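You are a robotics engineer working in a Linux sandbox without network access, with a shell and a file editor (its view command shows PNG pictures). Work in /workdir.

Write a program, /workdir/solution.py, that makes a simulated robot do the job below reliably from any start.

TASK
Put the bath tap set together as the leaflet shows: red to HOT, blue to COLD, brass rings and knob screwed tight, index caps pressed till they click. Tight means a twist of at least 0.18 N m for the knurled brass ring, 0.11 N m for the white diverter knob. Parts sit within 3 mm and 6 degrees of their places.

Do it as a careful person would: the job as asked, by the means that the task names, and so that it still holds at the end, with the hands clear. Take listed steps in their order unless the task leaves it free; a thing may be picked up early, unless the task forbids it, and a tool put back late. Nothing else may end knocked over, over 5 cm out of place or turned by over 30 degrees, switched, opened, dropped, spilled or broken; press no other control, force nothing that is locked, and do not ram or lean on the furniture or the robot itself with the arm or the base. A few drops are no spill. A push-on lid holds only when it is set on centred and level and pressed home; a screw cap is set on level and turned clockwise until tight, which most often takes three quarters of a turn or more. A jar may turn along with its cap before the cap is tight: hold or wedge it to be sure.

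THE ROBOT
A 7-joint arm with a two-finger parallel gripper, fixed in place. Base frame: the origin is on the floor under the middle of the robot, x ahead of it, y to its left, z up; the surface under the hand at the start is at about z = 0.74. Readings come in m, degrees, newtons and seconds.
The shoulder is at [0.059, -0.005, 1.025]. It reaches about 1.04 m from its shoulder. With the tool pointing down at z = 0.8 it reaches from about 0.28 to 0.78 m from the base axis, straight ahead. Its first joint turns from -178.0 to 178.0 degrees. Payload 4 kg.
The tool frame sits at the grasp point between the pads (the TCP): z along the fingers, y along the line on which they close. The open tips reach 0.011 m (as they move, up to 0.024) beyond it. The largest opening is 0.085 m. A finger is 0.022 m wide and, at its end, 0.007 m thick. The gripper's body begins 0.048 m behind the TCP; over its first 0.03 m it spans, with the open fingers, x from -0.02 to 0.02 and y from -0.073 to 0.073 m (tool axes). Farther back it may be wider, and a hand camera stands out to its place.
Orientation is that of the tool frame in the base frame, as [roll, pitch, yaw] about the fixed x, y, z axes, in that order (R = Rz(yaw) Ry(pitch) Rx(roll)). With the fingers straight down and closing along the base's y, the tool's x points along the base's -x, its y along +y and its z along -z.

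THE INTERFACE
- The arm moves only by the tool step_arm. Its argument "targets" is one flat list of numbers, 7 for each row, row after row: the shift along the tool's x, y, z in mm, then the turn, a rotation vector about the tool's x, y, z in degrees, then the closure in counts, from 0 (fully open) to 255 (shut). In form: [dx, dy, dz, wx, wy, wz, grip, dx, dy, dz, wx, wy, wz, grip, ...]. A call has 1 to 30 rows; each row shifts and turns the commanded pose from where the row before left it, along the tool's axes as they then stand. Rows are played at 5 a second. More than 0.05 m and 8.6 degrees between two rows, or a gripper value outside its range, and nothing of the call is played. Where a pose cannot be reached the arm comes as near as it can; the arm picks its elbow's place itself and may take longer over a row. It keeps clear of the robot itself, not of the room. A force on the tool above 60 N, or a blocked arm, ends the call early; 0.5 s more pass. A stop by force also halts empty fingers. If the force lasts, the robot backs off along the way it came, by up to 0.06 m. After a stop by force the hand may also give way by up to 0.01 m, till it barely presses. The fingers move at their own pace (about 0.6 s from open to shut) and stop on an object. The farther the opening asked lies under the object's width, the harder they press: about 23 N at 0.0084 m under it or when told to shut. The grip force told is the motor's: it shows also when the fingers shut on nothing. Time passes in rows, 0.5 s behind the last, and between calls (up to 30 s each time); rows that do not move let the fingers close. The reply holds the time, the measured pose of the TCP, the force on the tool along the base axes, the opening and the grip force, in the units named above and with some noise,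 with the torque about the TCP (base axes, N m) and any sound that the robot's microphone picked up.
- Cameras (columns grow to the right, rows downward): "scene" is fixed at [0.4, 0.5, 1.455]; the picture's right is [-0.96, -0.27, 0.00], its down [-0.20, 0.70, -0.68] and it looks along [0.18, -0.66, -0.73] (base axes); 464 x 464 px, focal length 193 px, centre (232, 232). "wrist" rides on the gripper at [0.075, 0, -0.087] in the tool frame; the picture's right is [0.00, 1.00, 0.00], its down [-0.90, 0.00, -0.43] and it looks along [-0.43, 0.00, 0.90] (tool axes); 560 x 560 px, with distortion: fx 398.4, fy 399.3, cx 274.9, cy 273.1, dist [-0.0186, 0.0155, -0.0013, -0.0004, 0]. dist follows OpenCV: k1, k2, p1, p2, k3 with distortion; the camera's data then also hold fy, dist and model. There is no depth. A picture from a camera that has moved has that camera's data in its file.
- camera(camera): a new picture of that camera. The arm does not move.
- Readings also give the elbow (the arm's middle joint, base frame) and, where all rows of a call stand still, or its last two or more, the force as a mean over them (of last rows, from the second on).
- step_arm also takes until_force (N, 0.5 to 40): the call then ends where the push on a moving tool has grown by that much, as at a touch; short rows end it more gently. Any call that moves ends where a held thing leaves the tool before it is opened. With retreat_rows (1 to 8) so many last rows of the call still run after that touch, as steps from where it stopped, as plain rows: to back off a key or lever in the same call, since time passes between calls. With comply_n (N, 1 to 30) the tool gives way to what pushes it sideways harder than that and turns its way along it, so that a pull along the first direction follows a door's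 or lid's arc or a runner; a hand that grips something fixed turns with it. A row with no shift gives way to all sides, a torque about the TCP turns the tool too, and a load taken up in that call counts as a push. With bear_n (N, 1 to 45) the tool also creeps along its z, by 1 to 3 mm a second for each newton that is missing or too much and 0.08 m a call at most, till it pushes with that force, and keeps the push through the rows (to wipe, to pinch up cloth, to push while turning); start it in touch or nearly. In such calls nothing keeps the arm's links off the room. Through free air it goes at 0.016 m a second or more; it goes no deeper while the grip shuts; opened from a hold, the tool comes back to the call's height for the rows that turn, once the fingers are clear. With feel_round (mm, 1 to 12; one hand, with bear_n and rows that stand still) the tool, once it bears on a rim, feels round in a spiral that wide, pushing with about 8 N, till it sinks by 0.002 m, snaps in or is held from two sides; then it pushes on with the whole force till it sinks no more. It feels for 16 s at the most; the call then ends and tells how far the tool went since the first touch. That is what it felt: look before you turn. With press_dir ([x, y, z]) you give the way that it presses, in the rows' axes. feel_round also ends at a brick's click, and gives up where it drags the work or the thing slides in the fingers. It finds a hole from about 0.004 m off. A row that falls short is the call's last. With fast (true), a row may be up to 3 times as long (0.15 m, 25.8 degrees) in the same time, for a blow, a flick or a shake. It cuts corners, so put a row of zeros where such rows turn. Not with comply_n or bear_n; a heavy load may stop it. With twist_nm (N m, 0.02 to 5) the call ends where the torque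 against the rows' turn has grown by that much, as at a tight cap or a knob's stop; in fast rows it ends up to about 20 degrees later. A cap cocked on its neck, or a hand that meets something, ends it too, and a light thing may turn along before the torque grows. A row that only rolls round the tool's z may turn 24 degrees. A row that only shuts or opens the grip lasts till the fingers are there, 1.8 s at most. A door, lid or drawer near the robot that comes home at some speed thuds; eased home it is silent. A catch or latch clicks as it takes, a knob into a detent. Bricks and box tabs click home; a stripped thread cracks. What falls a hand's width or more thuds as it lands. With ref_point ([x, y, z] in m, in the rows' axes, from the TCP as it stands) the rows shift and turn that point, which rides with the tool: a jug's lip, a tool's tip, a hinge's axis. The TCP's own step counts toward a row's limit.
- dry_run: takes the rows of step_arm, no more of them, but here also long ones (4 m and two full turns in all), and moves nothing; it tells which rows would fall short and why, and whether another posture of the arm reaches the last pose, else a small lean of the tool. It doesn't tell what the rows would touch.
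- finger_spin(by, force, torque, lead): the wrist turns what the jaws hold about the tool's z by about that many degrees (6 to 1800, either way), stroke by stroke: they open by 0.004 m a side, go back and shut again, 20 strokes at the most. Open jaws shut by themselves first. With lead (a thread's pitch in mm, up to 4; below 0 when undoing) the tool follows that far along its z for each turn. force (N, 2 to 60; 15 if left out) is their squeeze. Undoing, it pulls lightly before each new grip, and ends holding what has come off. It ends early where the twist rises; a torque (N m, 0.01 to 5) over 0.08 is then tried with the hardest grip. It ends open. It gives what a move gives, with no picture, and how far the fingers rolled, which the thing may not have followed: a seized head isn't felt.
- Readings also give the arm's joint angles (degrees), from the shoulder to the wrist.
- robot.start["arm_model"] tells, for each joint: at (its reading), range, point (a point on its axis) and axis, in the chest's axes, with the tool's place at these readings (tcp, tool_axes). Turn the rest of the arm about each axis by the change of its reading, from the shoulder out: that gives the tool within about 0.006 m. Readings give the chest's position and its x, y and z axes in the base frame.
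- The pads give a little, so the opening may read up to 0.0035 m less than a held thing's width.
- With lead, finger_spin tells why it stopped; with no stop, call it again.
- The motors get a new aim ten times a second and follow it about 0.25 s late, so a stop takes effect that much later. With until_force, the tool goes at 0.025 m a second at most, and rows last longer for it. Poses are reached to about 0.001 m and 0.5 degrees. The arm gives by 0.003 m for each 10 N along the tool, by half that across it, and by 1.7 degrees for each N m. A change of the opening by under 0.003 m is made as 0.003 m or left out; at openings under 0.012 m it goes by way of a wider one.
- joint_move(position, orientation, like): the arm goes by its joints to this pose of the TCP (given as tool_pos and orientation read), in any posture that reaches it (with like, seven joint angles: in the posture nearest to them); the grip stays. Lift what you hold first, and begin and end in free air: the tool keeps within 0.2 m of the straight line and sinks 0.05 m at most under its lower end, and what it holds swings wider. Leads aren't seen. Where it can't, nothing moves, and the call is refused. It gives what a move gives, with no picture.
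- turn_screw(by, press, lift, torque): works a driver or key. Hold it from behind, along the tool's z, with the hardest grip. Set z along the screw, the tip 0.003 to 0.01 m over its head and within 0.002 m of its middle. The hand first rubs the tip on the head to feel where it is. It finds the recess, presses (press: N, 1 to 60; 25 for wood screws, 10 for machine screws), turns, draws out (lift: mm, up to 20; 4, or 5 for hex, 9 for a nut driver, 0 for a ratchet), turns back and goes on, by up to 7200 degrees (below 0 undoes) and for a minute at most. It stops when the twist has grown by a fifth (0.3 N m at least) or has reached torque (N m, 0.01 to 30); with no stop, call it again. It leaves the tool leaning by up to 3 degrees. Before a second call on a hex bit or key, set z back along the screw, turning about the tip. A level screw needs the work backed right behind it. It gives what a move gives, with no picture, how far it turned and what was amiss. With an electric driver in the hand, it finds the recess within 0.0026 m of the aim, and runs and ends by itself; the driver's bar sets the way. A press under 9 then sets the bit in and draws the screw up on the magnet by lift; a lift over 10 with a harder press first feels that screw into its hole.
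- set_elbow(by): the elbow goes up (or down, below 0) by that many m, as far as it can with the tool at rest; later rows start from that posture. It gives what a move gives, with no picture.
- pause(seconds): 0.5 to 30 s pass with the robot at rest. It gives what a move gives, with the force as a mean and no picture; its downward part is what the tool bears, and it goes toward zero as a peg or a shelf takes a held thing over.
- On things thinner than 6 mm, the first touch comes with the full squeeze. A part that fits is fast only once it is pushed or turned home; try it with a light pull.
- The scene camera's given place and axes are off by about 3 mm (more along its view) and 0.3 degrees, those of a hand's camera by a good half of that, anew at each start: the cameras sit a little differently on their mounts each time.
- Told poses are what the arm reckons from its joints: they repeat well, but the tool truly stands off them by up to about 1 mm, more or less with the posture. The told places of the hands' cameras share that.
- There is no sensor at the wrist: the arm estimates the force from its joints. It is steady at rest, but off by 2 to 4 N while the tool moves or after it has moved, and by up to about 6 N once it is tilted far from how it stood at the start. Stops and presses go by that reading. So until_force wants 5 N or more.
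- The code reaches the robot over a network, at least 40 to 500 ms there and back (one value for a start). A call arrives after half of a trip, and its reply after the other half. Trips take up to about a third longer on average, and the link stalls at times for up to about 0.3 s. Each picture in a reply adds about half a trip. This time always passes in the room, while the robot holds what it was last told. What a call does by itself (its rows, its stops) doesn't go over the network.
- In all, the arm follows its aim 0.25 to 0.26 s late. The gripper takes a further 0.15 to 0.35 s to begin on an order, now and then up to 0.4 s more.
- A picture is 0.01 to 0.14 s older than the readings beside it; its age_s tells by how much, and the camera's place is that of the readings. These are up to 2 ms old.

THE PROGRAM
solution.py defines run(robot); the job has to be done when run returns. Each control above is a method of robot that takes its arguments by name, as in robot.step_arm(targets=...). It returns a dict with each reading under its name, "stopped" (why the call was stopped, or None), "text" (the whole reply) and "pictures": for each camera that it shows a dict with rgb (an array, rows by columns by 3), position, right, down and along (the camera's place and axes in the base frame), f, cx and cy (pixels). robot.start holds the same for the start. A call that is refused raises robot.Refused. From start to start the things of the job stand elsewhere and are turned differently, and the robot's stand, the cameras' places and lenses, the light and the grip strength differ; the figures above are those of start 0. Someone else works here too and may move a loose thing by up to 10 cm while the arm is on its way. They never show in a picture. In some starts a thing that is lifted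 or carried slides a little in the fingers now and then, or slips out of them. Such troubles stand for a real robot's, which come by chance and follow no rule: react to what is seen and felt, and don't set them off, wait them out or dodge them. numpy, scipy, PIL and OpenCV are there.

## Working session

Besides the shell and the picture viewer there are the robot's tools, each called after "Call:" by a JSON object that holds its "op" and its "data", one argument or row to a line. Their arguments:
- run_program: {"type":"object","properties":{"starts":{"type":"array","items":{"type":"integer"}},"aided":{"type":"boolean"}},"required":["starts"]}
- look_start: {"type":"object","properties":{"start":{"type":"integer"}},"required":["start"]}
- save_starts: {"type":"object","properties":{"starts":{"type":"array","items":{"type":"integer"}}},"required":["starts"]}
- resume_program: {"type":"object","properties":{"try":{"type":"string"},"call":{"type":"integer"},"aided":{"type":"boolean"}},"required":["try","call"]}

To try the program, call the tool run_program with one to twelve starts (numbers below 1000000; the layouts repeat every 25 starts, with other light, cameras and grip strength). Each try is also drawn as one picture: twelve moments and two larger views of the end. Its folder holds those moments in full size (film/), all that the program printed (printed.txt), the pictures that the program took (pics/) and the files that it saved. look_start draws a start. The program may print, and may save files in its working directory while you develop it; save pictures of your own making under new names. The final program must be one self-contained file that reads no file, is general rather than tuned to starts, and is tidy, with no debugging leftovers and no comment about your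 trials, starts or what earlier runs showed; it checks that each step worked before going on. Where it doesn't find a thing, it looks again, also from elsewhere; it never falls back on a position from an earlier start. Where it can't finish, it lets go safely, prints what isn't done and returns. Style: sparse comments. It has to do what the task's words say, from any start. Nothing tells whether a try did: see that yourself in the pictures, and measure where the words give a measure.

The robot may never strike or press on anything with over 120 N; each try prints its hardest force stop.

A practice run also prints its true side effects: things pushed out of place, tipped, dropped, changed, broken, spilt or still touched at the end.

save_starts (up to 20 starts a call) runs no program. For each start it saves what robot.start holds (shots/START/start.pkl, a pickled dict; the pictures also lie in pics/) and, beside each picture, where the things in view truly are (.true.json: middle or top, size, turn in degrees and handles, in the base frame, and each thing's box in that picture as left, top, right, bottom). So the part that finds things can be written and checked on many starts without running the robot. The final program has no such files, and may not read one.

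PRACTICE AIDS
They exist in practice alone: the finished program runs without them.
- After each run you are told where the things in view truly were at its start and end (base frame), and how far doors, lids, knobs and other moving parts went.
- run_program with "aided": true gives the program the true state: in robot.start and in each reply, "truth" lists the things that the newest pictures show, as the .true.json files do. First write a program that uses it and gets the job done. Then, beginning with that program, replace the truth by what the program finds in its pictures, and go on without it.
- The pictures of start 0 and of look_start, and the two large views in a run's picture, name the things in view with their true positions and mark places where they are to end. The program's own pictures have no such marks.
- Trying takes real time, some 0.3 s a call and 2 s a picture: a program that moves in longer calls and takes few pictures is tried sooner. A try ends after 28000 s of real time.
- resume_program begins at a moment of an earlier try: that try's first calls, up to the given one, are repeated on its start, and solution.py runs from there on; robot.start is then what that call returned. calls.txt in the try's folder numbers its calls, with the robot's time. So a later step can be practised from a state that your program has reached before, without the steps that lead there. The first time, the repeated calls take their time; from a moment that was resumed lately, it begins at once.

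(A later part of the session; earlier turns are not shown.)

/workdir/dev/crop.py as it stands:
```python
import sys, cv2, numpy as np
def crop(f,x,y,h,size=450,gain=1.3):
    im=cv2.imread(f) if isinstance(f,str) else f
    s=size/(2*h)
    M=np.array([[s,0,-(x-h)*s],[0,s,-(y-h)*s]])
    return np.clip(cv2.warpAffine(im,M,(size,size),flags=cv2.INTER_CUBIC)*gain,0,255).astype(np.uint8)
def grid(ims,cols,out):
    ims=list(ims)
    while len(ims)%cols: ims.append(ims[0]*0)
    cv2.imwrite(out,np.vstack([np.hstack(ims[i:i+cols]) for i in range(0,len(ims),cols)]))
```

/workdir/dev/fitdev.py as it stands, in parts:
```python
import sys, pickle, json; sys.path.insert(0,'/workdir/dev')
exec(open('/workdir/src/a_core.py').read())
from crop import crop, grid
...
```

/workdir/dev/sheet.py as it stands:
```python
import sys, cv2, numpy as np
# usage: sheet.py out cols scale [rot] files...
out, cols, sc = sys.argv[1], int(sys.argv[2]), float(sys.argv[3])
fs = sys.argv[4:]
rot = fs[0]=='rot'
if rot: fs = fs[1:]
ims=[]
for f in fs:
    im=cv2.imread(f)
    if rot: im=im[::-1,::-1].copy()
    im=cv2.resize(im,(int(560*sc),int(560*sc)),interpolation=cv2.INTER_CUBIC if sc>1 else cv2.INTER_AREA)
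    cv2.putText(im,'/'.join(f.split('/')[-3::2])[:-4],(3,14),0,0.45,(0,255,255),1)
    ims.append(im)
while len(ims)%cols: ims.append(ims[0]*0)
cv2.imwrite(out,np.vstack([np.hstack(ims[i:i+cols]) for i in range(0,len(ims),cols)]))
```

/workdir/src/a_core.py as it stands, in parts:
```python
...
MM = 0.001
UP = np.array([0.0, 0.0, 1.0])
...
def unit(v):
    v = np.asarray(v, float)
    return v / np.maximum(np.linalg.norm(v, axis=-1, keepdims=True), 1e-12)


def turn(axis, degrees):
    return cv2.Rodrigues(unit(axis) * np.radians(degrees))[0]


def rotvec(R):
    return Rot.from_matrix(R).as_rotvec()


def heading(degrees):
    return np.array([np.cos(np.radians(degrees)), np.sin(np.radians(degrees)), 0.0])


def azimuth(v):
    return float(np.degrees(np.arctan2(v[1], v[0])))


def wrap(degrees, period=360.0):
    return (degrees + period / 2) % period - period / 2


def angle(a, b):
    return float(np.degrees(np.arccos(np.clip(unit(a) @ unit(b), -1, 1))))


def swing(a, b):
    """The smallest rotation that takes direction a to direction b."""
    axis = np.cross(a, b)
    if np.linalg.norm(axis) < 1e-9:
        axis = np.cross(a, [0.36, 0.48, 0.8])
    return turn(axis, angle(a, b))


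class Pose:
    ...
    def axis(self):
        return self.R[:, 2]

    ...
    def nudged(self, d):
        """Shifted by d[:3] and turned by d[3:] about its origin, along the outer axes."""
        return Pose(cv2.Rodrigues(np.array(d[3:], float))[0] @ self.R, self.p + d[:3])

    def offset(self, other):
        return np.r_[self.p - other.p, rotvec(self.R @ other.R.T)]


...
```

```bash
cd /workdir && grep -v "^go" runs/010_start1/printed.txt | cut -c1-420
```

```text
grip 255 0.0373 25.5 [-2.0, -0.4, 1.2]
lower | time_s: 709.2 ; tool_pos: [0.6646, 0.1812, 0.8832] ; orientation: [179.7, 0.0, 57.0] ; force: [-1.9, -1.1, 3.6] ; ft_torque: [0.18, -0.26, 0.2] ; gripper_width: 0.0373 ; finger_force: 25.2
base [0.6644 0.1815 0.8528]
bear 4 | time_s: 713.2 ; tool_pos: [0.6633, 0.1811, 0.8836] ; orientation: [179.4, -0.2, 56.8] ; force: [0.1, -0.3, 1.7] ; mean force: [-1.27, -0.73, 3.9] ; ft_torque: [0.22, -0.11, 0.17] ; gripper_width: 0.0373 ; finger_force: 25.2 ; the tool went since the first touch: [-0.0014, -0.0001, 0.0001] ; stopped in row 10: it sank and bears again, or is held from two sides; the commanded pose is now the measured one
base [0.6633 0.1814 0.8532]
   TRUTH [([0.558, 0.436, 0.762], -84.0, 0, [0.75, 0.774]), ([0.664, 0.181, 0.865], 12.0, 180, [0.853, 0.877])]
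grip 60.47904191616765 0.0651 0.1 [0.5, -0.9, 0.0]
   TRUTH [([0.558, 0.436, 0.762], -84.0, 0, [0.75, 0.774]), ([0.664, 0.182, 0.865], 10.0, 180, [0.853, 0.877])]
grip 255 0.0207 29.5 [-2.5, 0.3, 0.0]
step | time_s: 728.8 ; tool_pos: [0.6646, 0.1809, 0.9163] ; orientation: [-179.7, -0.2, 15.3] ; force: [-0.7, -1.6, -1.3] ; ft_torque: [0.31, -0.05, 0.22] ; gripper_width: 0.0207 ; finger_force: 30.0
[0.6649 0.1809 0.8889]
   TRUTH [([0.664, 0.181, 0.896], -106.0, 1, [0.889, 0.902])]
step | time_s: 729.8 ; tool_pos: [0.6643, 0.1809, 0.9139] ; orientation: [-179.7, -0.2, 15.3] ; force: [-0.4, -0.7, -0.4] ; ft_torque: [0.2, -0.06, 0.28] ; gripper_width: 0.0207 ; finger_force: 29.8
[0.6646 0.1809 0.8865]
   TRUTH [([0.664, 0.181, 0.893], -106.0, 1, [0.887, 0.9])]
step | time_s: 730.7 ; tool_pos: [0.6642, 0.1809, 0.9121] ; orientation: [-179.7, -0.2, 15.3] ; force: [0.2, -0.6, 0.2] ; ft_torque: [0.14, -0.05, 0.26] ; gripper_width: 0.0207 ; finger_force: 29.7
[0.6645 0.1809 0.8847]
   TRUTH [([0.664, 0.181, 0.891], -106.0, 1, [0.885, 0.898])]
step | time_s: 731.7 ; tool_pos: [0.6642, 0.181, 0.9098] ; orientation: [-179.7, -0.2, 15.3] ; force: [-0.9, 0.0, 0.6] ; ft_torque: [0.03, -0.21, 0.26] ; gripper_width: 0.0207 ; finger_force: 29.8
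[0.6645 0.181  0.8824]
   TRUTH [([0.664, 0.181, 0.889], -106.0, 1, [0.883, 0.896])]
step | time_s: 732.6 ; tool_pos: [0.6644, 0.181, 0.908] ; orientation: [-179.7, -0.2, 15.3] ; force: [-1.4, -1.4, 2.1] ; ft_torque: [0.29, -0.27, 0.2] ; gripper_width: 0.0207 ; finger_force: 29.6
[0.6647 0.181  0.8806]
   TRUTH [([0.664, 0.181, 0.887], -106.0, 1, [0.88, 0.894])]
step | time_s: 733.6 ; tool_pos: [0.6644, 0.1809, 0.9059] ; orientation: [-179.7, -0.2, 15.3] ; force: [-0.8, -0.4, 2.3] ; ft_torque: [0.13, -0.23, 0.18] ; gripper_width: 0.0207 ; finger_force: 29.9
[0.6647 0.1809 0.8785]
   TRUTH [([0.664, 0.181, 0.885], -106.0, 1, [0.878, 0.892])]
grip 150.2994011976048 0.0347 0.0 [-0.8, -0.3, 2.1]
open | time_s: 734.9 ; tool_pos: [0.6644, 0.1809, 0.906] ; orientation: [-179.7, -0.2, 15.3] ; force: [-0.8, -0.3, 2.1] ; mean force: [-0.77, -0.36, 2.21] ; ft_torque: [0.12, -0.23, 0.17] ; gripper_width: 0.0347 ; finger_force: 0.0
   TRUTH [([0.664, 0.181, 0.885], -106.0, 0, [0.878, 0.891])]
grip 255 0.0 24.4 [-1.2, -0.8, 1.3]
lower | time_s: 740.3 ; tool_pos: [0.665, 0.1814, 0.9152] ; orientation: [-179.7, -0.2, 15.3] ; force: [-1.2, -0.6, 2.1] ; ft_torque: [0.15, -0.26, 0.12] ; gripper_width: 0.0 ; finger_force: 19.8 ; stopped in row 8: the force on the tool changed by as much as was asked; the commanded pose now lies on the row's line, as far along as the tool got
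bear 10 | time_s: 742.1 ; tool_pos: [0.6648, 0.1814, 0.915] ; orientation: [-179.7, -0.6, 15.3] ; force: [-1.8, -1.1, 9.6] ; mean force: [-2.2, -1.15, 8.32] ; ft_torque: [0.24, -0.38, 0.1] ; gripper_width: 0.0 ; finger_force: 20.0
   TRUTH [([0.664, 0.182, 0.885], -106.0, 0, [0.878, 0.891])]
bear 20 | time_s: 744.0 ; tool_pos: [0.665, 0.1814, 0.9148] ; orientation: [-179.7, -0.8, 15.3] ; force: [-4.4, -2.8, 20.0] ; mean force: [-4.15, -2.58, 17.97] ; ft_torque: [0.28, -0.2, 0.12] ; gripper_width: 0.0 ; finger_force: 19.9
   TRUTH [([0.665, 0.182, 0.885], -106.0, 0, [0.878, 0.891])]
bear 30 | time_s: 745.9 ; tool_pos: [0.6644, 0.181, 0.9136] ; orientation: [-179.7, -1.0, 15.3] ; force: [-8.1, -4.7, 29.6] ; mean force: [-7.73, -4.16, 27.45] ; ft_torque: [0.34, 0.0, 0.1] ; gripper_width: 0.0 ; finger_force: 20.2 ; heard: snap
   TRUTH [([0.664, 0.182, 0.884], -106.0, 0, [0.877, 0.89])]
bear 40 | time_s: 747.9 ; tool_pos: [0.6645, 0.181, 0.9135] ; orientation: [-179.7, -1.2, 15.3] ; force: [-11.8, -6.0, 40.1] ; mean force: [-11.15, -5.75, 38.09] ; ft_torque: [0.32, 0.09, 0.1] ; gripper_width: 0.0 ; finger_force: 19.9
   TRUTH [([0.665, 0.182, 0.884], -106.0, 0, [0.877, 0.89])]
bear 45 | time_s: 749.8 ; tool_pos: [0.6646, 0.1811, 0.9134] ; orientation: [-179.7, -1.3, 15.3] ; force: [-13.3, -6.6, 45.2] ; mean force: [-13.22, -6.4, 44.31] ; ft_torque: [0.31, 0.17, 0.11] ; gripper_width: 0.0 ; finger_force: 19.7
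   TRUTH [([0.665, 0.182, 0.884], -106.0, 0, [0.877, 0.89])]
up | time_s: 750.9 ; tool_pos: [0.6652, 0.1814, 0.9394] ; orientation: [-179.8, -0.1, 15.4] ; force: [0.1, -1.4, -0.5] ; ft_torque: [0.28, 0.02, 0.18] ; gripper_width: 0.0 ; finger_force: 24.1
   TRUTH [([0.665, 0.182, 0.884], -106.0, 0, [0.877, 0.89])]
```

```bash
cd /workdir && python3 - <<'EOF'
import pickle, json, numpy as np
s=pickle.load(open('shots/1/start.pkl','rb'))
print(s.keys()); 
m=s['arm_model']; print(m)
print({k:v for k,v in s['pictures']['scene'].items() if k!='rgb'})
for i in range(12):
    s=pickle.load(open(f'shots/{i}/start.pkl','rb'))
    t=json.load(open(f'shots/{i}/pics/000_scene.true.json'))['things']+json.load(open(f'shots/{i}/pics/000_wrist.true.json'))['things']
    d={x['name']:x for x in t}
    print(i,s['tool_pos'],s['chest position'],[ (n[:9],d[n]['centre'],d[n]['yaw'],d[n]['size'] if n=='tap leaflet' else '') for n in ('green work board','bath tap body','tap leaflet') if n in d])
EOF
```

```text
dict_keys(['stopped', 'text', 'time_s', 'tool_pos', 'orientation', 'force', 'ft_torque', 'gripper_width', 'finger_force', 'joint angles', 'elbow', 'chest position', 'chest axes', 'pictures', 'arm_model'])
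{'at': [9.27, 14.68, -27.27, 78.46, 6.65, 88.5, 144.01], 'range': [[-175.0, 175.0], [-126.0, 126.0], [-175.0, 175.0], [2.0, 145.0], [-175.0, 175.0], [-117.0, 117.0], [-175.0, 175.0]], 'point': [[0.06, 0.0, -0.1284], [0.0609, -0.0053, 0.0], [0.1145, -0.003, 0.2035], [0.1634, 0.0107, 0.4078], [0.3284, 0.1382, 0.4029], [0.414, 0.2005, 0.4], [0.4137, 0.2006, 0.2325]], 'axis': [[0.0, 0.0, 1.0], [-0.161, 0.987, 0.0], [-0.2501, -0.0408, -0.9674], [-0.5806, 0.8059, 0.1161], [-0.8092, -0.5869, 0.0271], [-0.5871, 0.8095, 0.0004], [0.001, 0.0002, 1.0]], 'slides': [False, False, False, False, False, False, False], 'tcp': [0.4136, 0.2006, 0.0905], 'tool_axes': [[-1.0, 0.0007, 0.001], [0.0007, 1.0, -0.0002], [-0.001, -0.0002, -1.0]]}
{'position': array([0.4   , 0.5   , 1.4554]), 'right': array([-0.9331, -0.3596,  0.    ]), 'down': array([-0.3362,  0.8723, -0.355 ]), 'along': array([ 0.1277, -0.3312, -0.9349]), 'f': 175.7, 'cx': 232.0, 'cy': 232.0, 'age_s': 0.033}
0 [0.3907, -0.2426, 1.1189] [0.0003, 0.0, 1.0248] [('bath tap ', [0.611, 0.013, 0.802], -103.0, '')]
1 [0.4137, 0.2005, 1.1153] [-0.0002, 0.0001, 1.0249] [('green wor', [0.619, 0.248, 0.745], -79.0, ''), ('bath tap ', [0.609, 0.246, 0.802], -79.0, '')]
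2 [0.4547, -0.2978, 1.0291] [0.0, 0.0, 1.0247] [('bath tap ', [0.187, -0.44, 0.802], 82.0, '')]
3 [0.3196, 0.3305, 1.0541] [-0.0002, -0.0002, 1.0249] [('green wor', [0.573, 0.281, 0.745], -85.0, ''), ('bath tap ', [0.563, 0.28, 0.802], -85.0, '')]
4 [0.1513, 0.3444, 1.1122] [0.0, -0.0, 1.0247] [('bath tap ', [0.607, 0.242, 0.802], -16.0, '')]
5 [0.1487, -0.4173, 1.0864] [-0.0, 0.0, 1.0248] [('green wor', [0.402, -0.509, 0.745], -124.0, ''), ('bath tap ', [0.394, -0.504, 0.802], -124.0, '')]
6 [0.2843, -0.3616, 1.0113] [-0.0, -0.0, 1.0248] [('green wor', [0.174, -0.59, 0.745], 172.0, ''), ('bath tap ', [0.199, -0.533, 0.802], -99.0, '')]
7 [0.2486, 0.3866, 1.0278] [-0.0, 0.0, 1.0249] [('bath tap ', [0.624, 0.208, 0.802], -96.0, '')]
8 [0.4419, -0.1271, 1.0418] [-0.0001, 0.0001, 1.0249] [('bath tap ', [0.575, 0.292, 0.802], -78.0, '')]
9 [0.4468, -0.043, 1.0762] [-0.0, -0.0, 1.0247] [('green wor', [0.67, 0.052, 0.745], -103.0, ''), ('bath tap ', [0.557, 0.08, 0.802], -179.0, '')]
10 [0.0567, -0.4561, 1.0576] [0.0001, -0.0, 1.0249] [('green wor', [0.279, -0.54, 0.745], -147.0, ''), ('bath tap ', [0.274, -0.531, 0.802], -147.0, '')]
11 [0.4456, -0.1235, 1.0559] [-0.0002, -0.0001, 1.025] [('bath tap ', [0.285, -0.524, 0.802], -150.0, '')]
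```

```bash
cd /workdir && python3 dev/sheet.py v/a.png 4 0.8 $(ls runs/010_start1/pics/*wrist.png | head -12) && ls runs/010_start1/pics runs/010_start1/film
```

```text
runs/010_start1/film:
00_690s.png
01_690s.png
02_690s.png
03_727s.png
04_727s.png
05_727s.png
06_727s.png
07_727s.png
08_727s.png
09_751s.png
10_751s.png
11_751s.png

runs/010_start1/pics:
256_wrist.json
256_wrist.png
262_wrist.json
262_wrist.png
265_wrist.json
265_wrist.png
269_wrist.json
269_wrist.png
272_wrist.json
272_wrist.png
275_wrist.json
275_wrist.png
281_wrist.json
281_wrist.png
284_wrist.json
284_wrist.png
289_wrist.json
289_wrist.png
291_wrist.json
291_wrist.png
293_wrist.json
293_wrist.png
295_wrist.json
295_wrist.png
297_wrist.json
297_wrist.png
299_wrist.json
299_wrist.png
301_wrist.json
301_wrist.png
304_wrist.json
304_wrist.png
309_wrist.json
309_wrist.png
311_wrist.json
311_wrist.png
313_wrist.json
313_wrist.png
315_wrist.json
315_wrist.png
317_wrist.json
317_wrist.png
319_wrist.json
319_wrist.png
```

View /workdir/v/a.png

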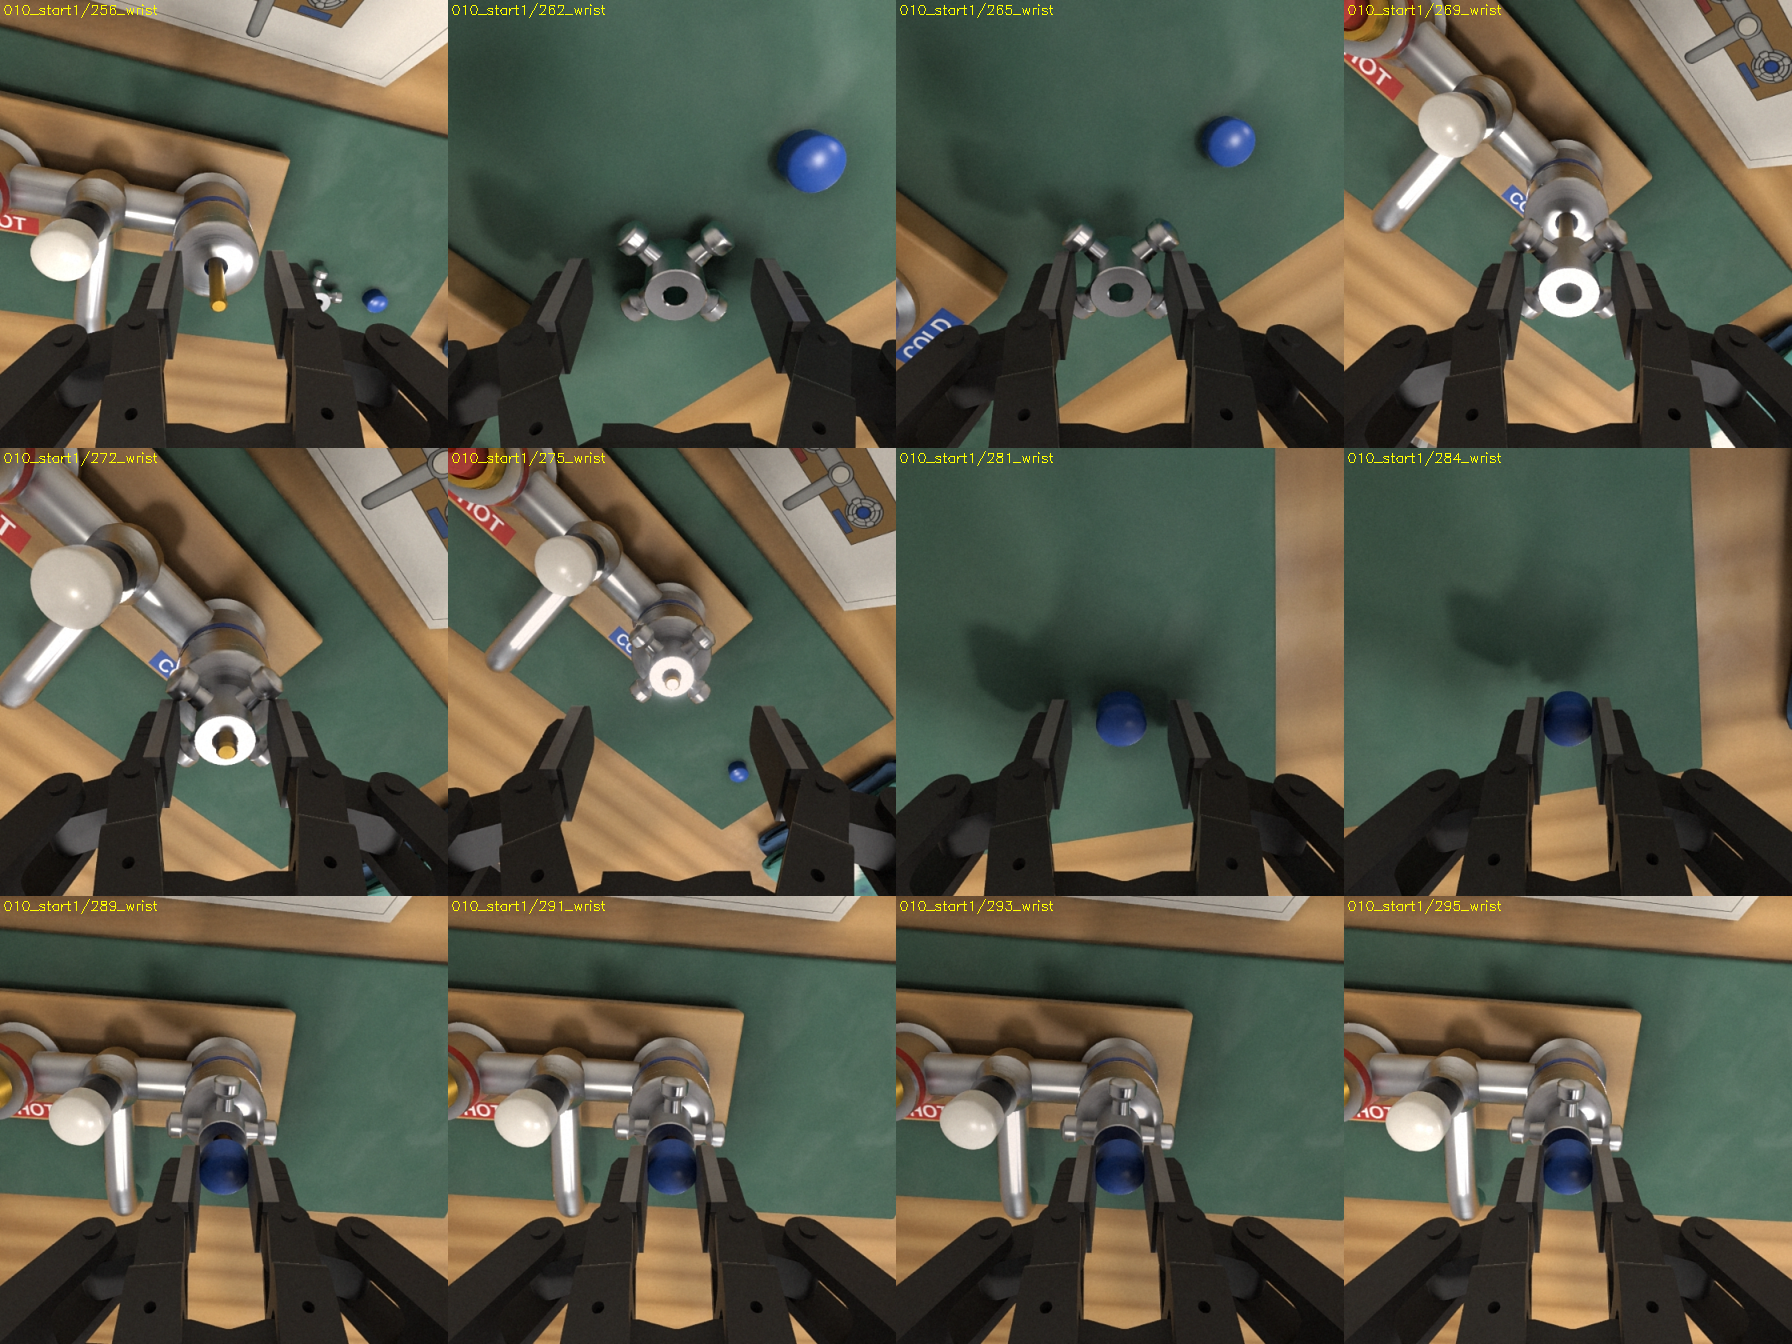

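```bash
cd /workdir && mkdir -p old && cp src/a_core.py old/a_core.py && sed -i 's#/workdir/src/a_core.py#/workdir/old/a_core.py#' dev/fitdev.py && python3 - <<'EOF'
s=open('src/a_core.py').read()
open('src/a_geometry.py','w').write(s.split('# ---------------------------------------------------------------- shapes')[0].rstrip()+'\n')
EOF
rm src/a_core.py
cat > src/c_arm.py <<'EOF'
# ---------------------------------------------------------------- arm

SHOULDER = np.array([0.06, 0.0, 1.025])
UPPER_ARM, FOREARM, HAND = 0.421, 0.314, 0.31
WIDEST = 0.085


def tool_axes(pointing, yaw):
    """Fingers along `pointing`; swung back to straight down, the camera's side would head to `yaw`."""
    return swing(-UP, pointing) @ turn(UP, yaw) @ np.diag([1.0, -1.0, -1.0])


def posture(pose):
    """Joint angles that reach the pose with the elbow up, or None."""
    span = pose.p - HAND * pose.axis - SHOULDER
    far = np.linalg.norm(span)
    if not 0.26 < far < 0.715:
        return None
    base = azimuth(span)
    bend = np.degrees(np.arccos((far ** 2 - UPPER_ARM ** 2 - FOREARM ** 2) / (2 * UPPER_ARM * FOREARM)))
    shoulder = angle(UP, span) - np.degrees(np.arcsin(FOREARM * np.sin(np.radians(bend)) / far))
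    across = heading(base + 90)
    forearm = turn(across, shoulder + bend) @ UP
    hinge = unit(np.cross(forearm, pose.axis))
    twist = np.degrees(np.arctan2(np.cross(hinge, across) @ forearm, hinge @ across))
    roll = np.degrees(np.arctan2(pose.R[:, 0] @ hinge, -pose.R[:, 1] @ hinge))
    return np.array([base, shoulder, 0, bend, twist, angle(forearm, pose.axis), roll])


def strain(pose):
    """How awkward a pose is for the arm; infinite where it is out of reach."""
    q = posture(pose)
    if q is None or q[5] > 108 or abs(q[4]) > 150 or abs(q[6]) > 160:
        return np.inf
    excess = [(42 - q[3]) / 14, (28 - q[5]) / 10, (q[5] - 95) / 12, (abs(q[4]) - 90) / 40, (abs(q[6]) - 110) / 45]
    return float(np.sum(np.maximum(excess, 0) ** 2))


class Arm:
    """Keeps track of the commanded pose (`aim`), from which all rows count."""

    def __init__(self, robot):
        self.robot = robot
        self.opening = WIDEST
        self.read(robot.start)
        self.resync()

    def read(self, reply):
        self.reply = reply
        self.pose = Pose(Rot.from_euler("xyz", reply["orientation"], degrees=True).as_matrix(), reply["tool_pos"])
        self.force = np.array(reply["force"])
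        self.width = reply["gripper_width"]
        self.joints = np.array(reply["joint angles"])
        return reply["stopped"]

    def resync(self):
        self.aim, self.settled = self.pose, 1

    def row(self, shift=(0, 0, 0), spin=(0, 0, 0), opening=None):
        opening = self.opening if opening is None else opening
        return [*np.divide(shift, MM), *spin, np.clip((WIDEST - opening) / WIDEST * 255, 0, 255)]

    def play(self, rows, **options):
        for first in range(0, len(rows), 30):
            targets = [float(x) for row in rows[first:first + 30] for x in row]
            stopped = self.read(self.robot.step_arm(targets=targets, **options))
            if stopped:
                return stopped

    def between(self, start, goal, roll):
        """Poses from start to goal, turning the way that the last joint allows."""
        ends = []
        for pose, near in ((start, roll), (goal, None)):
            lean = swing(-UP, pose.axis)
            q = posture(pose)
            near = near if near is not None else 0 if q is None else q[6]
            middle = azimuth(pose.p - SHOULDER) + near
            ends.append(np.r_[pose.p, rotvec(lean), middle + wrap(azimuth(lean.T @ pose.R[:, 0]) - middle)])

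        def at(share):
            v = ends[0] + share * (ends[1] - ends[0])
            return Pose(cv2.Rodrigues(v[3:6])[0] @ tool_axes(-UP, v[6]), v[:3])
        change = ends[1] - ends[0]
        return at, np.hypot(np.degrees(np.linalg.norm(change[3:6])), change[6])

    def move(self, *goals, step=0.048, sweep=8.0, rest=0, **options):
        rows, here, roll = [], self.aim, self.joints[6]
        for goal in goals:
            at, degrees = self.between(here, goal, roll)
            count = int(max(np.linalg.norm(goal.p - here.p) / step, degrees / sweep)) + 1
            for i in range(count):
                change = here.inv @ at((i + 1) / count)
                rows.append(self.row(change.p, np.degrees(rotvec(change.R))))
                here = here @ change
            roll = None
        stopped = self.play(rows + [self.row()] * rest, **options)
        miss = self.pose.offset(here)
        if stopped or np.linalg.norm(miss[:3]) > 4 * MM or np.linalg.norm(miss[3:]) > 0.04:
            self.resync()
        else:
            self.settled += 1
            self.aim = here.nudged(miss / self.settled)
        return stopped

    def grip(self, opening):
        self.opening = opening
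        self.play([self.row()])
EOF
cat > dev/collect.py <<'EOF'
import pickle, time

def board_from_scene(pic):
    rgb = cv2.GaussianBlur(pic['rgb'], (0,0), 1).astype(float) + 4
    r,g,b = rgb.transpose(2,0,1)
    m = ((g > 1.12*r) & (g > 1.0*b)).astype(np.uint8)
    v,u = np.nonzero(m)
    d = pic['along'] + ((u-pic['cx'])/pic['f'])[:,None]*pic['right'] + ((v-pic['cy'])/pic['f'])[:,None]*pic['down']
    return pic['position'] + d*((0.75-pic['position'][2])/d[:,2])[:,None]

def view_pose(target, dist, spin, lean, off=8):
    """camera sees target `off` degrees above the picture's middle"""
    az = azimuth(target - SHOULDER)
    R = tool_axes(-UP*np.cos(np.radians(lean)) + heading(az)*np.sin(np.radians(lean)), az+spin)
    a = np.radians(25.5-off)
    return Pose(R, target - R@(np.array([0.075,0,-0.087]) + dist*np.array([-np.sin(a),0,np.cos(a)])))

def best_view(target, dist, spin, lean0=0, off=8):
    c = [(strain(view_pose(target,dist,spin,l,off)) + ((l-lean0)/20)**2, l) for l in range(-10,50,5)]
    return view_pose(target,dist,spin,min(c)[1],off)

def run(robot):
    arm = Arm(robot); log = []; truth = {}
    def note(ts):
        for t in ts: truth[(t['name'], round(t['centre'][0],2), round(t['centre'][1],2))] = t
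    note(robot.start['truth'])
    def shot(tag, pose, fast=True):
        t0 = arm.reply['time_s']; a0 = arm.aim
        kw = dict(step=0.075, sweep=14, fast=True) if fast else {}
        st = arm.move(pose, rest=1, **kw)
        r = robot.camera(camera='wrist'); note(r['truth'])
        q = posture(pose)
        print(tag, 'dt %.1f'%(arm.reply['time_s']-t0), 'd %.2f a %.0f'%(np.linalg.norm(pose.p-a0.p), np.degrees(np.linalg.norm(pose.offset(a0)[3:]))), 'err', (arm.pose.offset(pose)[:3]*1000).round(1), st or '', arm.joints, None if q is None else q.round())
        log.append(dict(tag=tag, pic=r['pictures']['wrist'], p=arm.pose.p, R=arm.pose.R, w=arm.width, truth=r['truth']))
    body = [t for t in truth.values() if t['name']=='bath tap body'][0]
    X = board_from_scene(robot.start['pictures']['scene'])
    X = X[np.linalg.norm(X[:,:2]-body['centre'][:2],axis=1)<0.3]
    c = X.mean(0); u = np.linalg.svd(X-c, full_matrices=False)[2][0]
    if (arm.pose.p-c)@u>0: u=-u
    for s in (-0.3,-0.15,0,0.15,0.3):
        shot('survey', best_view(c+u*s, 0.38, 0, 15, off=12))
    B = np.array(body['centre']) + 0.04*heading(body['yaw']+90)
    for spin,lean,dist in ((0,10,0.24),(-70,0,0.22),(-135,0,0.26),(60,0,0.26),(125,0,0.22)):
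        shot('body', best_view(B, dist, spin, lean, off=6))
    parts = [t for t in truth.values() if max(t['size'])<0.08]
    seen=[]
    parts.sort(key=lambda t:-(np.array(t['centre'])-c)@u)
    for t in parts:
        P=np.array(t['centre'])
        if any(np.linalg.norm(P-x)<0.012 for x in seen): continue
        seen.append(P)
        for spin in ((0,) if t['tilt']<3 else (-60,60)):
            pose=best_view(P, 0.22, spin, 0, off=6)
            pose.p[2]=max(pose.p[2],0.895)
            shot(t['name'], pose, fast=False)
    pickle.dump(dict(log=log, truth=list(truth.values()), start=robot.start), open('log.pkl','wb'))
EOF
cat src/a_geometry.py <(echo) <(echo) src/c_arm.py dev/collect.py > solution.py
python3 - <<'EOF'
exec(open('/workdir/solution.py').read())
import pickle
for i in (0,1,2,5):
    s=pickle.load(open(f'shots/{i}/start.pkl','rb'))
    P=Pose(Rot.from_euler("xyz", s["orientation"], degrees=True).as_matrix(), s["tool_pos"])
    print(posture(P).round(), s['joint angles'])
log=pickle.load(open('runs/004_start1/log.pkl','rb'))
for l in log[::4]:
    q=posture(Pose(l['R'],l['p'])); print(None if q is None else q.round(), l['q'])
for r in (0.42,0.6,0.8,0.94):
    P=best_view(np.array([r,0,0.76]),0.22,0,0,6); print(P.p.round(3),P.axis.round(2),posture(P).round(),strain(P))
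EOF
```

```text
[ -36.   13.    0.   78.    0.   89. -144.] [-13.5, 13.7, 30.8, 78.8, -7.0, 89.4, -136.2]
[ 30.  13.   0.  79.  -0.  88. 150.] [9.3, 14.7, -27.3, 78.5, 6.6, 88.5, 144.0]
[ -37.   26.    0.   75.    0.   78. -143.] [-22.4, 27.0, 24.3, 76.0, -11.0, 79.2, -133.7]
[ -78.   16.    0.   80.    0.   84. -102.] [-77.4, 15.7, 1.1, 80.5, -0.3, 83.8, -101.5]
[26. 18.  0. 91.  1. 55. -5.] [8.2, 20.5, -24.9, 90.4, 12.9, 56.3, -14.4]
[ 21.  51.   0.  43.   0.  86. -88.] [21.9, 51.1, 4.4, 43.2, -3.2, 85.9, -86.6]
[25. 57.  0. 32. -0. 92. 44.] [14.8, 62.3, -51.2, 30.6, 43.6, 96.8, 31.3]
[26. 52.  0. 42.  0. 86. 85.] [10.9, 60.9, -60.1, 40.9, 49.5, 94.9, 66.4]
[  30.   56.    0.   43.   -0.   81. -149.] [23.5, 57.6, -18.9, 42.6, 15.9, 81.7, -156.0]
[43. 47.  0. 76.  1. 32. -4.] [22.2, 54.7, -41.9, 74.5, 53.5, 42.9, -37.5]
[ 46.  36.   0. 106.   4.  19.  -9.] [87.7, 55.7, 71.7, 107.3, 101.8, -53.7, -122.2]
[ 19.  25.   0. 132.  20.   3. -23.] [71.9, 61.8, 92.6, 133.9, 91.9, -68.5, -98.1]
[ -8.  29.   0. 116.  -1.  14.   1.] [-44.6, 42.2, -54.0, 114.8, 71.7, 35.7, -63.0]
[ -1.  35.   0. 104.  -1.  20.   1.] [-36.0, 51.0, -58.0, 102.9, 71.4, 44.3, -57.0]
[ 3. 41.  0. 89.  0. 30. -0.] [-26.7, 54.3, -55.3, 87.8, 64.2, 48.6, -45.7]
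[0.418 0.    0.88 ] [ 0.  0. -1.] [  0.  20.   0. 117.   0.  43.   0.] 0.0
[0.598 0.    0.88 ] [ 0.  0. -1.] [ 0. 40.  0. 81.  0. 59.  0.] 0.0
[0.778 0.    0.878] [ 0.17  0.   -0.98] [ 0. 58.  0. 44. -0. 68.  0.] 0.0
[0.888 0.    0.868] [ 0.42  0.   -0.91] [ 0. 66.  0. 32. -0. 57.  0.] 0.5447569480977673
```

Call:
{"op": "run_program", "data": {
  "starts": [0,1,2,3,4,5,6,7,8,9,10,11],
  "aided": true
}}

```text
start 0: the program crashed; ended at 31 s after 20 calls; force stops 0; side effects: none; picture: runs/011_start0/film.png
truly, at the start (base frame, m): bath tap body middle [0.611, 0.013, 0.802], turned -103.0 degrees; red tap cartridge middle [0.748, 0.165, 0.788], turned -36.0 degrees; chrome shroud middle [0.542, 0.239, 0.763], turned -54.0 degrees; cross handle middle [0.651, 0.189, 0.762], turned -58.0 degrees; blue tap cartridge middle [0.691, -0.163, 0.788], turned 108.0 degrees; chrome shroud middle [0.546, -0.276, 0.765], turned -41.0 degrees; cross handle middle [0.57, -0.201, 0.762], turned -109.0 degrees; black diverter collar middle [0.474, 0.009, 0.748], turned 70.0 degrees; knurled brass ring middle [0.786, 0.247, 0.761], turned 60.0 degrees; red index cap middle [0.587, 0.326, 0.756], turned 4.0 degrees; knurled brass ring middle [0.645, -0.26, 0.761], turned -131.0 degrees; blue index cap middle [0.468, -0.171, 0.756], turned 146.0 degrees; white diverter knob middle [0.501, -0.136, 0.762], turned -103.0 degrees; folded pyjama top middle [0.513, -0.441, 0.771], turned -102.0 degrees; folded pyjama top middle [0.524, -0.439, 0.75], turned -104.0 degrees
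truly, at the end (base frame, m): bath tap body middle [0.611, 0.013, 0.802], turned -103.0 degrees; red tap cartridge middle [0.748, 0.165, 0.788], turned -36.0 degrees; chrome shroud middle [0.542, 0.239, 0.763], turned -54.0 degrees; cross handle middle [0.651, 0.189, 0.762], turned -58.0 degrees; blue tap cartridge middle [0.691, -0.163, 0.788], turned 108.0 degrees; chrome shroud middle [0.546, -0.276, 0.765], turned -41.0 degrees; cross handle middle [0.57, -0.201, 0.762], turned -109.0 degrees; black diverter collar middle [0.474, 0.009, 0.748], turned 70.0 degrees; knurled brass ring middle [0.786, 0.247, 0.761], turned 60.0 degrees; red index cap middle [0.587, 0.326, 0.756], turned 4.0 degrees; knurled brass ring middle [0.645, -0.26, 0.761], turned -131.0 degrees; white diverter knob middle [0.501, -0.136, 0.762], turned -103.0 degrees; green work board middle [0.621, 0.011, 0.745], turned -103.0 degrees; tap leaflet middle [0.907, -0.008, 0.873], turned -102.0 degrees
survey dt 3.5 d 0.15 a 158 err [0.4 0.2 0.6]  [-24.4  10.9  -3.1 100.1   0.8  54.2  -0.7] [-22.  11.   0. 100.  -0.  54.   0.]
survey dt 2.2 d 0.13 a 17 err [ 0.   0.8 -0.1]  [-15.7  12.1 -13.1  99.    3.9  54.3  -3.7] [-5. 11.  0. 99.  0. 54. -0.]
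survey dt 2.3 d 0.13 a 15 err [ 0.1 -0.1 -0.5]  [ -3.2  18.8 -18.4  90.6   8.1  56.8  -6.7] [10. 18.  0. 91.  0. 56. -0.]
survey dt 2.2 d 0.14 a 12 err [-0.2  0.3 -0.4]  [ 10.   29.7 -20.7  74.5  12.5  62.7  -8.8] [22. 28.  0. 75.  0. 62. -0.]
survey dt 2.4 d 0.14 a 9 err [-0.3 -0.4 -0.6]  [ 24.1  45.3 -20.2  46.2  16.2  75.5  -7.2] [32. 44.  0. 47.  0. 74. -0.]
body dt 3.5 d 0.37 a 32 err [0.6 0.3 0.2]  [ -7.9  34.4 -14.   80.7  10.4  56.   -7.6] [ 0. 33.  0. 81.  0. 55. -0.]
body dt 3.6 d 0.03 a 71 err [-0.1 -1.5  0. ]  [  1.7  43.7   2.9  64.3  -2.1  72.2 -68.5] [  1.  44.   0.  64.   0.  72. -70.]
body dt 2.8 d 0.04 a 65 err [-0.3 -0.4  0.2]  [   8.6   41.4   19.1   62.9  -12.6   77.6 -126. ] [  -0.   41.    0.   62.   -0.   77. -134.]
body dt 4.7 d 0.02 a 165 err [ 0.1 -1.2  0.5]  [-16.3  49.3 -43.   57.3  31.3  83.3  41.3] [ 1. 43.  0. 58. -0. 79. 59.]
body dt 2.8 d 0.04 a 65 err [ 1.  -0.5  0.6]  [-22.5  54.8 -56.2  62.6  43.3  81.8 100. ] [  0.  44.   0.  64.   0.  72. 125.]
Traceback (most recent call last):
  File "solution.py", line 232, in run
    parts = [t for t in truth.values() if max(t['size'])<0.08]
                                              ~^^^^^^^^
KeyError: 'size'

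start 1: the program crashed; ended at 23 s after 20 calls; force stops 0; side effects: none; picture: runs/011_start1/film.png
truly, at the start (base frame, m): bath tap body middle [0.609, 0.246, 0.802], turned -79.0 degrees; red tap cartridge middle [0.652, 0.483, 0.788], turned 40.0 degrees; chrome shroud middle [0.556, 0.511, 0.765], turned -79.0 degrees; cross handle middle [0.558, 0.436, 0.762], turned -84.0 degrees; blue tap cartridge middle [0.739, 0.1, 0.788], turned -25.0 degrees; chrome shroud middle [0.694, -0.008, 0.765], turned 28.0 degrees; cross handle middle [0.645, 0.07, 0.762], turned -34.0 degrees; black diverter collar middle [0.462, 0.13, 0.748], turned -118.0 degrees; knurled brass ring middle [0.629, 0.542, 0.761], turned 78.0 degrees; red index cap middle [0.458, 0.399, 0.75], turned -84.0 degrees; knurled brass ring middle [0.78, -0.011, 0.761], turned 39.0 degrees; blue index cap middle [0.63, -0.011, 0.756], turned -123.0 degrees; white diverter knob middle [0.564, -0.075, 0.762], turned 53.0 degrees; green work board middle [0.619, 0.248, 0.745], turned -79.0 degrees
truly, at the end (base frame, m): bath tap body middle [0.609, 0.246, 0.802], turned -79.0 degrees; red tap cartridge middle [0.652, 0.483, 0.788], turned 40.0 degrees; chrome shroud middle [0.556, 0.511, 0.765], turned -79.0 degrees; cross handle middle [0.558, 0.436, 0.762], turned -84.0 degrees; blue tap cartridge middle [0.739, 0.1, 0.788], turned -25.0 degrees; chrome shroud middle [0.694, -0.008, 0.765], turned 28.0 degrees; cross handle middle [0.645, 0.07, 0.762], turned -34.0 degrees; knurled brass ring middle [0.629, 0.542, 0.761], turned 78.0 degrees; knurled brass ring middle [0.78, -0.011, 0.761], turned 39.0 degrees; blue index cap middle [0.63, -0.011, 0.756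], turned -123.0 degrees; white diverter knob middle [0.564, -0.075, 0.762], turned 53.0 degrees; green work board middle [0.619, 0.248, 0.745], turned -79.0 degrees; tap leaflet middle [0.855, 0.318, 0.873], turned -80.0 degrees
survey dt 3.4 d 0.29 a 180 err [-0.  -0.1  0.2]  [ 5.7 21.3  9.1 85.7 -4.7 58.5  3.9] [-0. 21.  0. 86.  0. 58. -0.]
survey dt 2.1 d 0.13 a 15 err [ 0.1 -0.7 -0.1]  [16.4 19.7  3.3 88.  -1.6 57.5  1.4] [14. 20.  0. 88.  0. 57. -0.]
survey dt 1.4 d 0.14 a 14 err [-0.3 -0.3 -1.1]  [27.1 23.2 -2.3 83.   1.4 58.8 -0.9] [29. 23.  0. 83. -0. 59.  0.]
survey dt 1.3 d 0.14 a 12 err [-0.8 -0.3 -0.7]  [38.6 31.5 -4.3 69.6  3.1 64.  -2. ] [41. 31.  0. 69.  0. 64. -0.]
survey dt 2.2 d 0.14 a 10 err [-0.1 -0.2  0.3]  [48.6 45.6 -6.3 43.6  4.9 76.  -2.2] [51. 45.  0. 44.  0. 76. -0.]
body dt 1.9 d 0.33 a 28 err [ 0.9 -0.7  0.2]  [22.8 40.2 -0.7 68.6  0.6 61.4 -0.1] [23. 40.  0. 69.  0. 61.  0.]
body dt 2.2 d 0.03 a 71 err [ 0.6  0.9 -0.6]  [ 29.   51.8  15.   48.8 -11.8  80.3 -64.3] [ 23.  52.   0.  48.   0.  80. -70.]
body dt 2.0 d 0.04 a 65 err [0.2 0.6 0.7]  [  33.3   50.7   30.6   46.7  -23.1   87.  -123.4] [  23.   49.    0.   46.    0.   85. -134.]
body dt 4.1 d 0.02 a 165 err [0.6 0.5 0.8]  [ 15.8  54.7 -28.8  39.4  23.4  89.4  49.6] [24. 52.  0. 40.  0. 88. 59.]
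body dt 2.1 d 0.04 a 65 err [-1.1  2.6 10.3]  [ 10.3  56.7 -41.3  45.7  33.7  86.  110. ] [ 23.  52.   0.  47.   0.  81. 125.]
Traceback (most recent call last):
  File "solution.py", line 232, in run
    parts = [t for t in truth.values() if max(t['size'])<0.08]
                                              ~^^^^^^^^
KeyError: 'size'

start 2: the program crashed; ended at 25 s after 20 calls; force stops 0; side effects: none; picture: runs/011_start2/film.png
truly, at the start (base frame, m): bath tap body middle [0.187, -0.44, 0.802], turned 82.0 degrees; red tap cartridge middle [0.369, -0.619, 0.788], turned 179.0 degrees; chrome shroud middle [0.503, -0.478, 0.765], turned 61.0 degrees; cross handle middle [0.371, -0.539, 0.762], turned -136.0 degrees; blue tap cartridge middle [0.265, -0.658, 0.788], turned 136.0 degrees; chrome shroud middle [-0.087, -0.679, 0.761], turned 3.0 degrees; cross handle middle [0.009, -0.589, 0.762], turned 47.0 degrees; black diverter collar middle [0.343, -0.432, 0.758], turned -48.0 degrees; knurled brass ring middle [0.493, -0.661, 0.761], turned -54.0 degrees; knurled brass ring middle [-0.105, -0.528, 0.761], turned 54.0 degrees; blue index cap middle [-0.1, -0.438, 0.756], turned 60.0 degrees; white diverter knob middle [0.023, -0.456, 0.762], turned 179.0 degrees; yellow pyjama top middle [0.656, -0.551, 0.772], its own corners (two of the hem, then the upper outer ends) [[0.576, -0.553, 0.741], [0.649, -0.547, 0.741], [0.702, -0.651, 0.741], [0.603, -0.472, 0.741]], the middle of its top edge [0.739, -0.576, 0.745], 20% lying open
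truly, at the end (base frame, m): bath tap body middle [0.187, -0.44, 0.802], turned 82.0 degrees; red tap cartridge middle [0.369, -0.619, 0.788], turned 179.0 degrees; chrome shroud middle [0.503, -0.478, 0.765], turned 61.0 degrees; cross handle middle [0.371, -0.539, 0.762], turned -136.0 degrees; blue tap cartridge middle [0.265, -0.658, 0.788], turned 136.0 degrees; chrome shroud middle [-0.087, -0.679, 0.761], turned 3.0 degrees; cross handle middle [0.009, -0.589, 0.762], turned 47.0 degrees; knurled brass ring middle [0.493, -0.661, 0.761], turned -54.0 degrees; knurled brass ring middle [-0.105, -0.528, 0.761], turned 54.0 degrees; blue index cap middle [-0.1, -0.438, 0.756], turned 60.0 degrees; white diverter knob middle [0.023, -0.456, 0.762], turned 179.0 degrees; green work board middle [0.191, -0.545, 0.745], turned 179.0 degrees; tap leaflet middle [0.257, -0.805, 0.873], turned 179.0 degrees
survey dt 3.0 d 0.21 a 126 err [-0.4 -0.6 -0.9]  [-77.1  41.2 -47.6  64.3  34.2  71.8 -20.6] [-55.  34.   0.  66.  -0.  66.   0.]
survey dt 1.8 d 0.14 a 11 err [-0.2  0.5  0.2]  [-96.2  30.6 -49.1  82.1  29.   63.6 -22. ] [-66.  23.   0.  83.   0.  59.  -0.]
survey dt 1.7 d 0.14 a 14 err [-0.  -0.3  0.3]  [-113.6   23.9  -47.9   90.4   23.1   59.5  -19. ] [-80.  17.   0.  92.   0.  56.  -0.]
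survey dt 1.8 d 0.13 a 15 err [0.1 0.1 0.2]  [-127.2   21.8  -44.2   91.9   20.4   58.3  -17.3] [-96.  16.   0.  93.   0.  56.  -0.]
survey dt 1.6 d 0.14 a 15 err [-0.2  0.5  0.6]  [-136.    25.   -38.4   85.9   20.2   60.1  -16.1] [-110.   20.    0.   87.    0.   58.   -0.]
body dt 2.8 d 0.29 a 32 err [-0.5 -1.2 -0.3]  [-114.4   23.   -47.6  108.7   25.    47.7  -23.8] [-79.  16.   0. 110.  -0.  44.   0.]
body dt 2.5 d 0.03 a 71 err [ 0.6 -0.2  0.2]  [-97.2  28.1 -27.1  97.4  14.5  57.8 -83.5] [-78.  25.   0.  98.  -0.  57. -70.]
body dt 3.0 d 0.04 a 65 err [ 0.6 -0.1 -0.2]  [ -87.2   22.3  -10.5   95.6    4.6   62.4 -138.2] [ -80.   22.    0.   96.    0.   62. -134.]
body dt 4.2 d 0.02 a 165 err [ 0.2 -0.2 -0.3]  [-114.3   37.1  -61.4   91.7   33.9   71.8   28.1] [-77.  24.   0.  93.   0.  63.  59.]
body dt 2.2 d 0.04 a 65 err [0.4 0.2 0.7]  [-120.4   48.8  -76.2   96.2   49.    75.5   81.4] [-79.  26.   0.  98.   0.  57. 125.]
Traceback (most recent call last):
  File "solution.py", line 232, in run
    parts = [t for t in truth.values() if max(t['size'])<0.08]
                                              ~^^^^^^^^
KeyError: 'size'

start 3: the program crashed; ended at 24 s after 20 calls; force stops 0; side effects: none; picture: runs/011_start3/film.png
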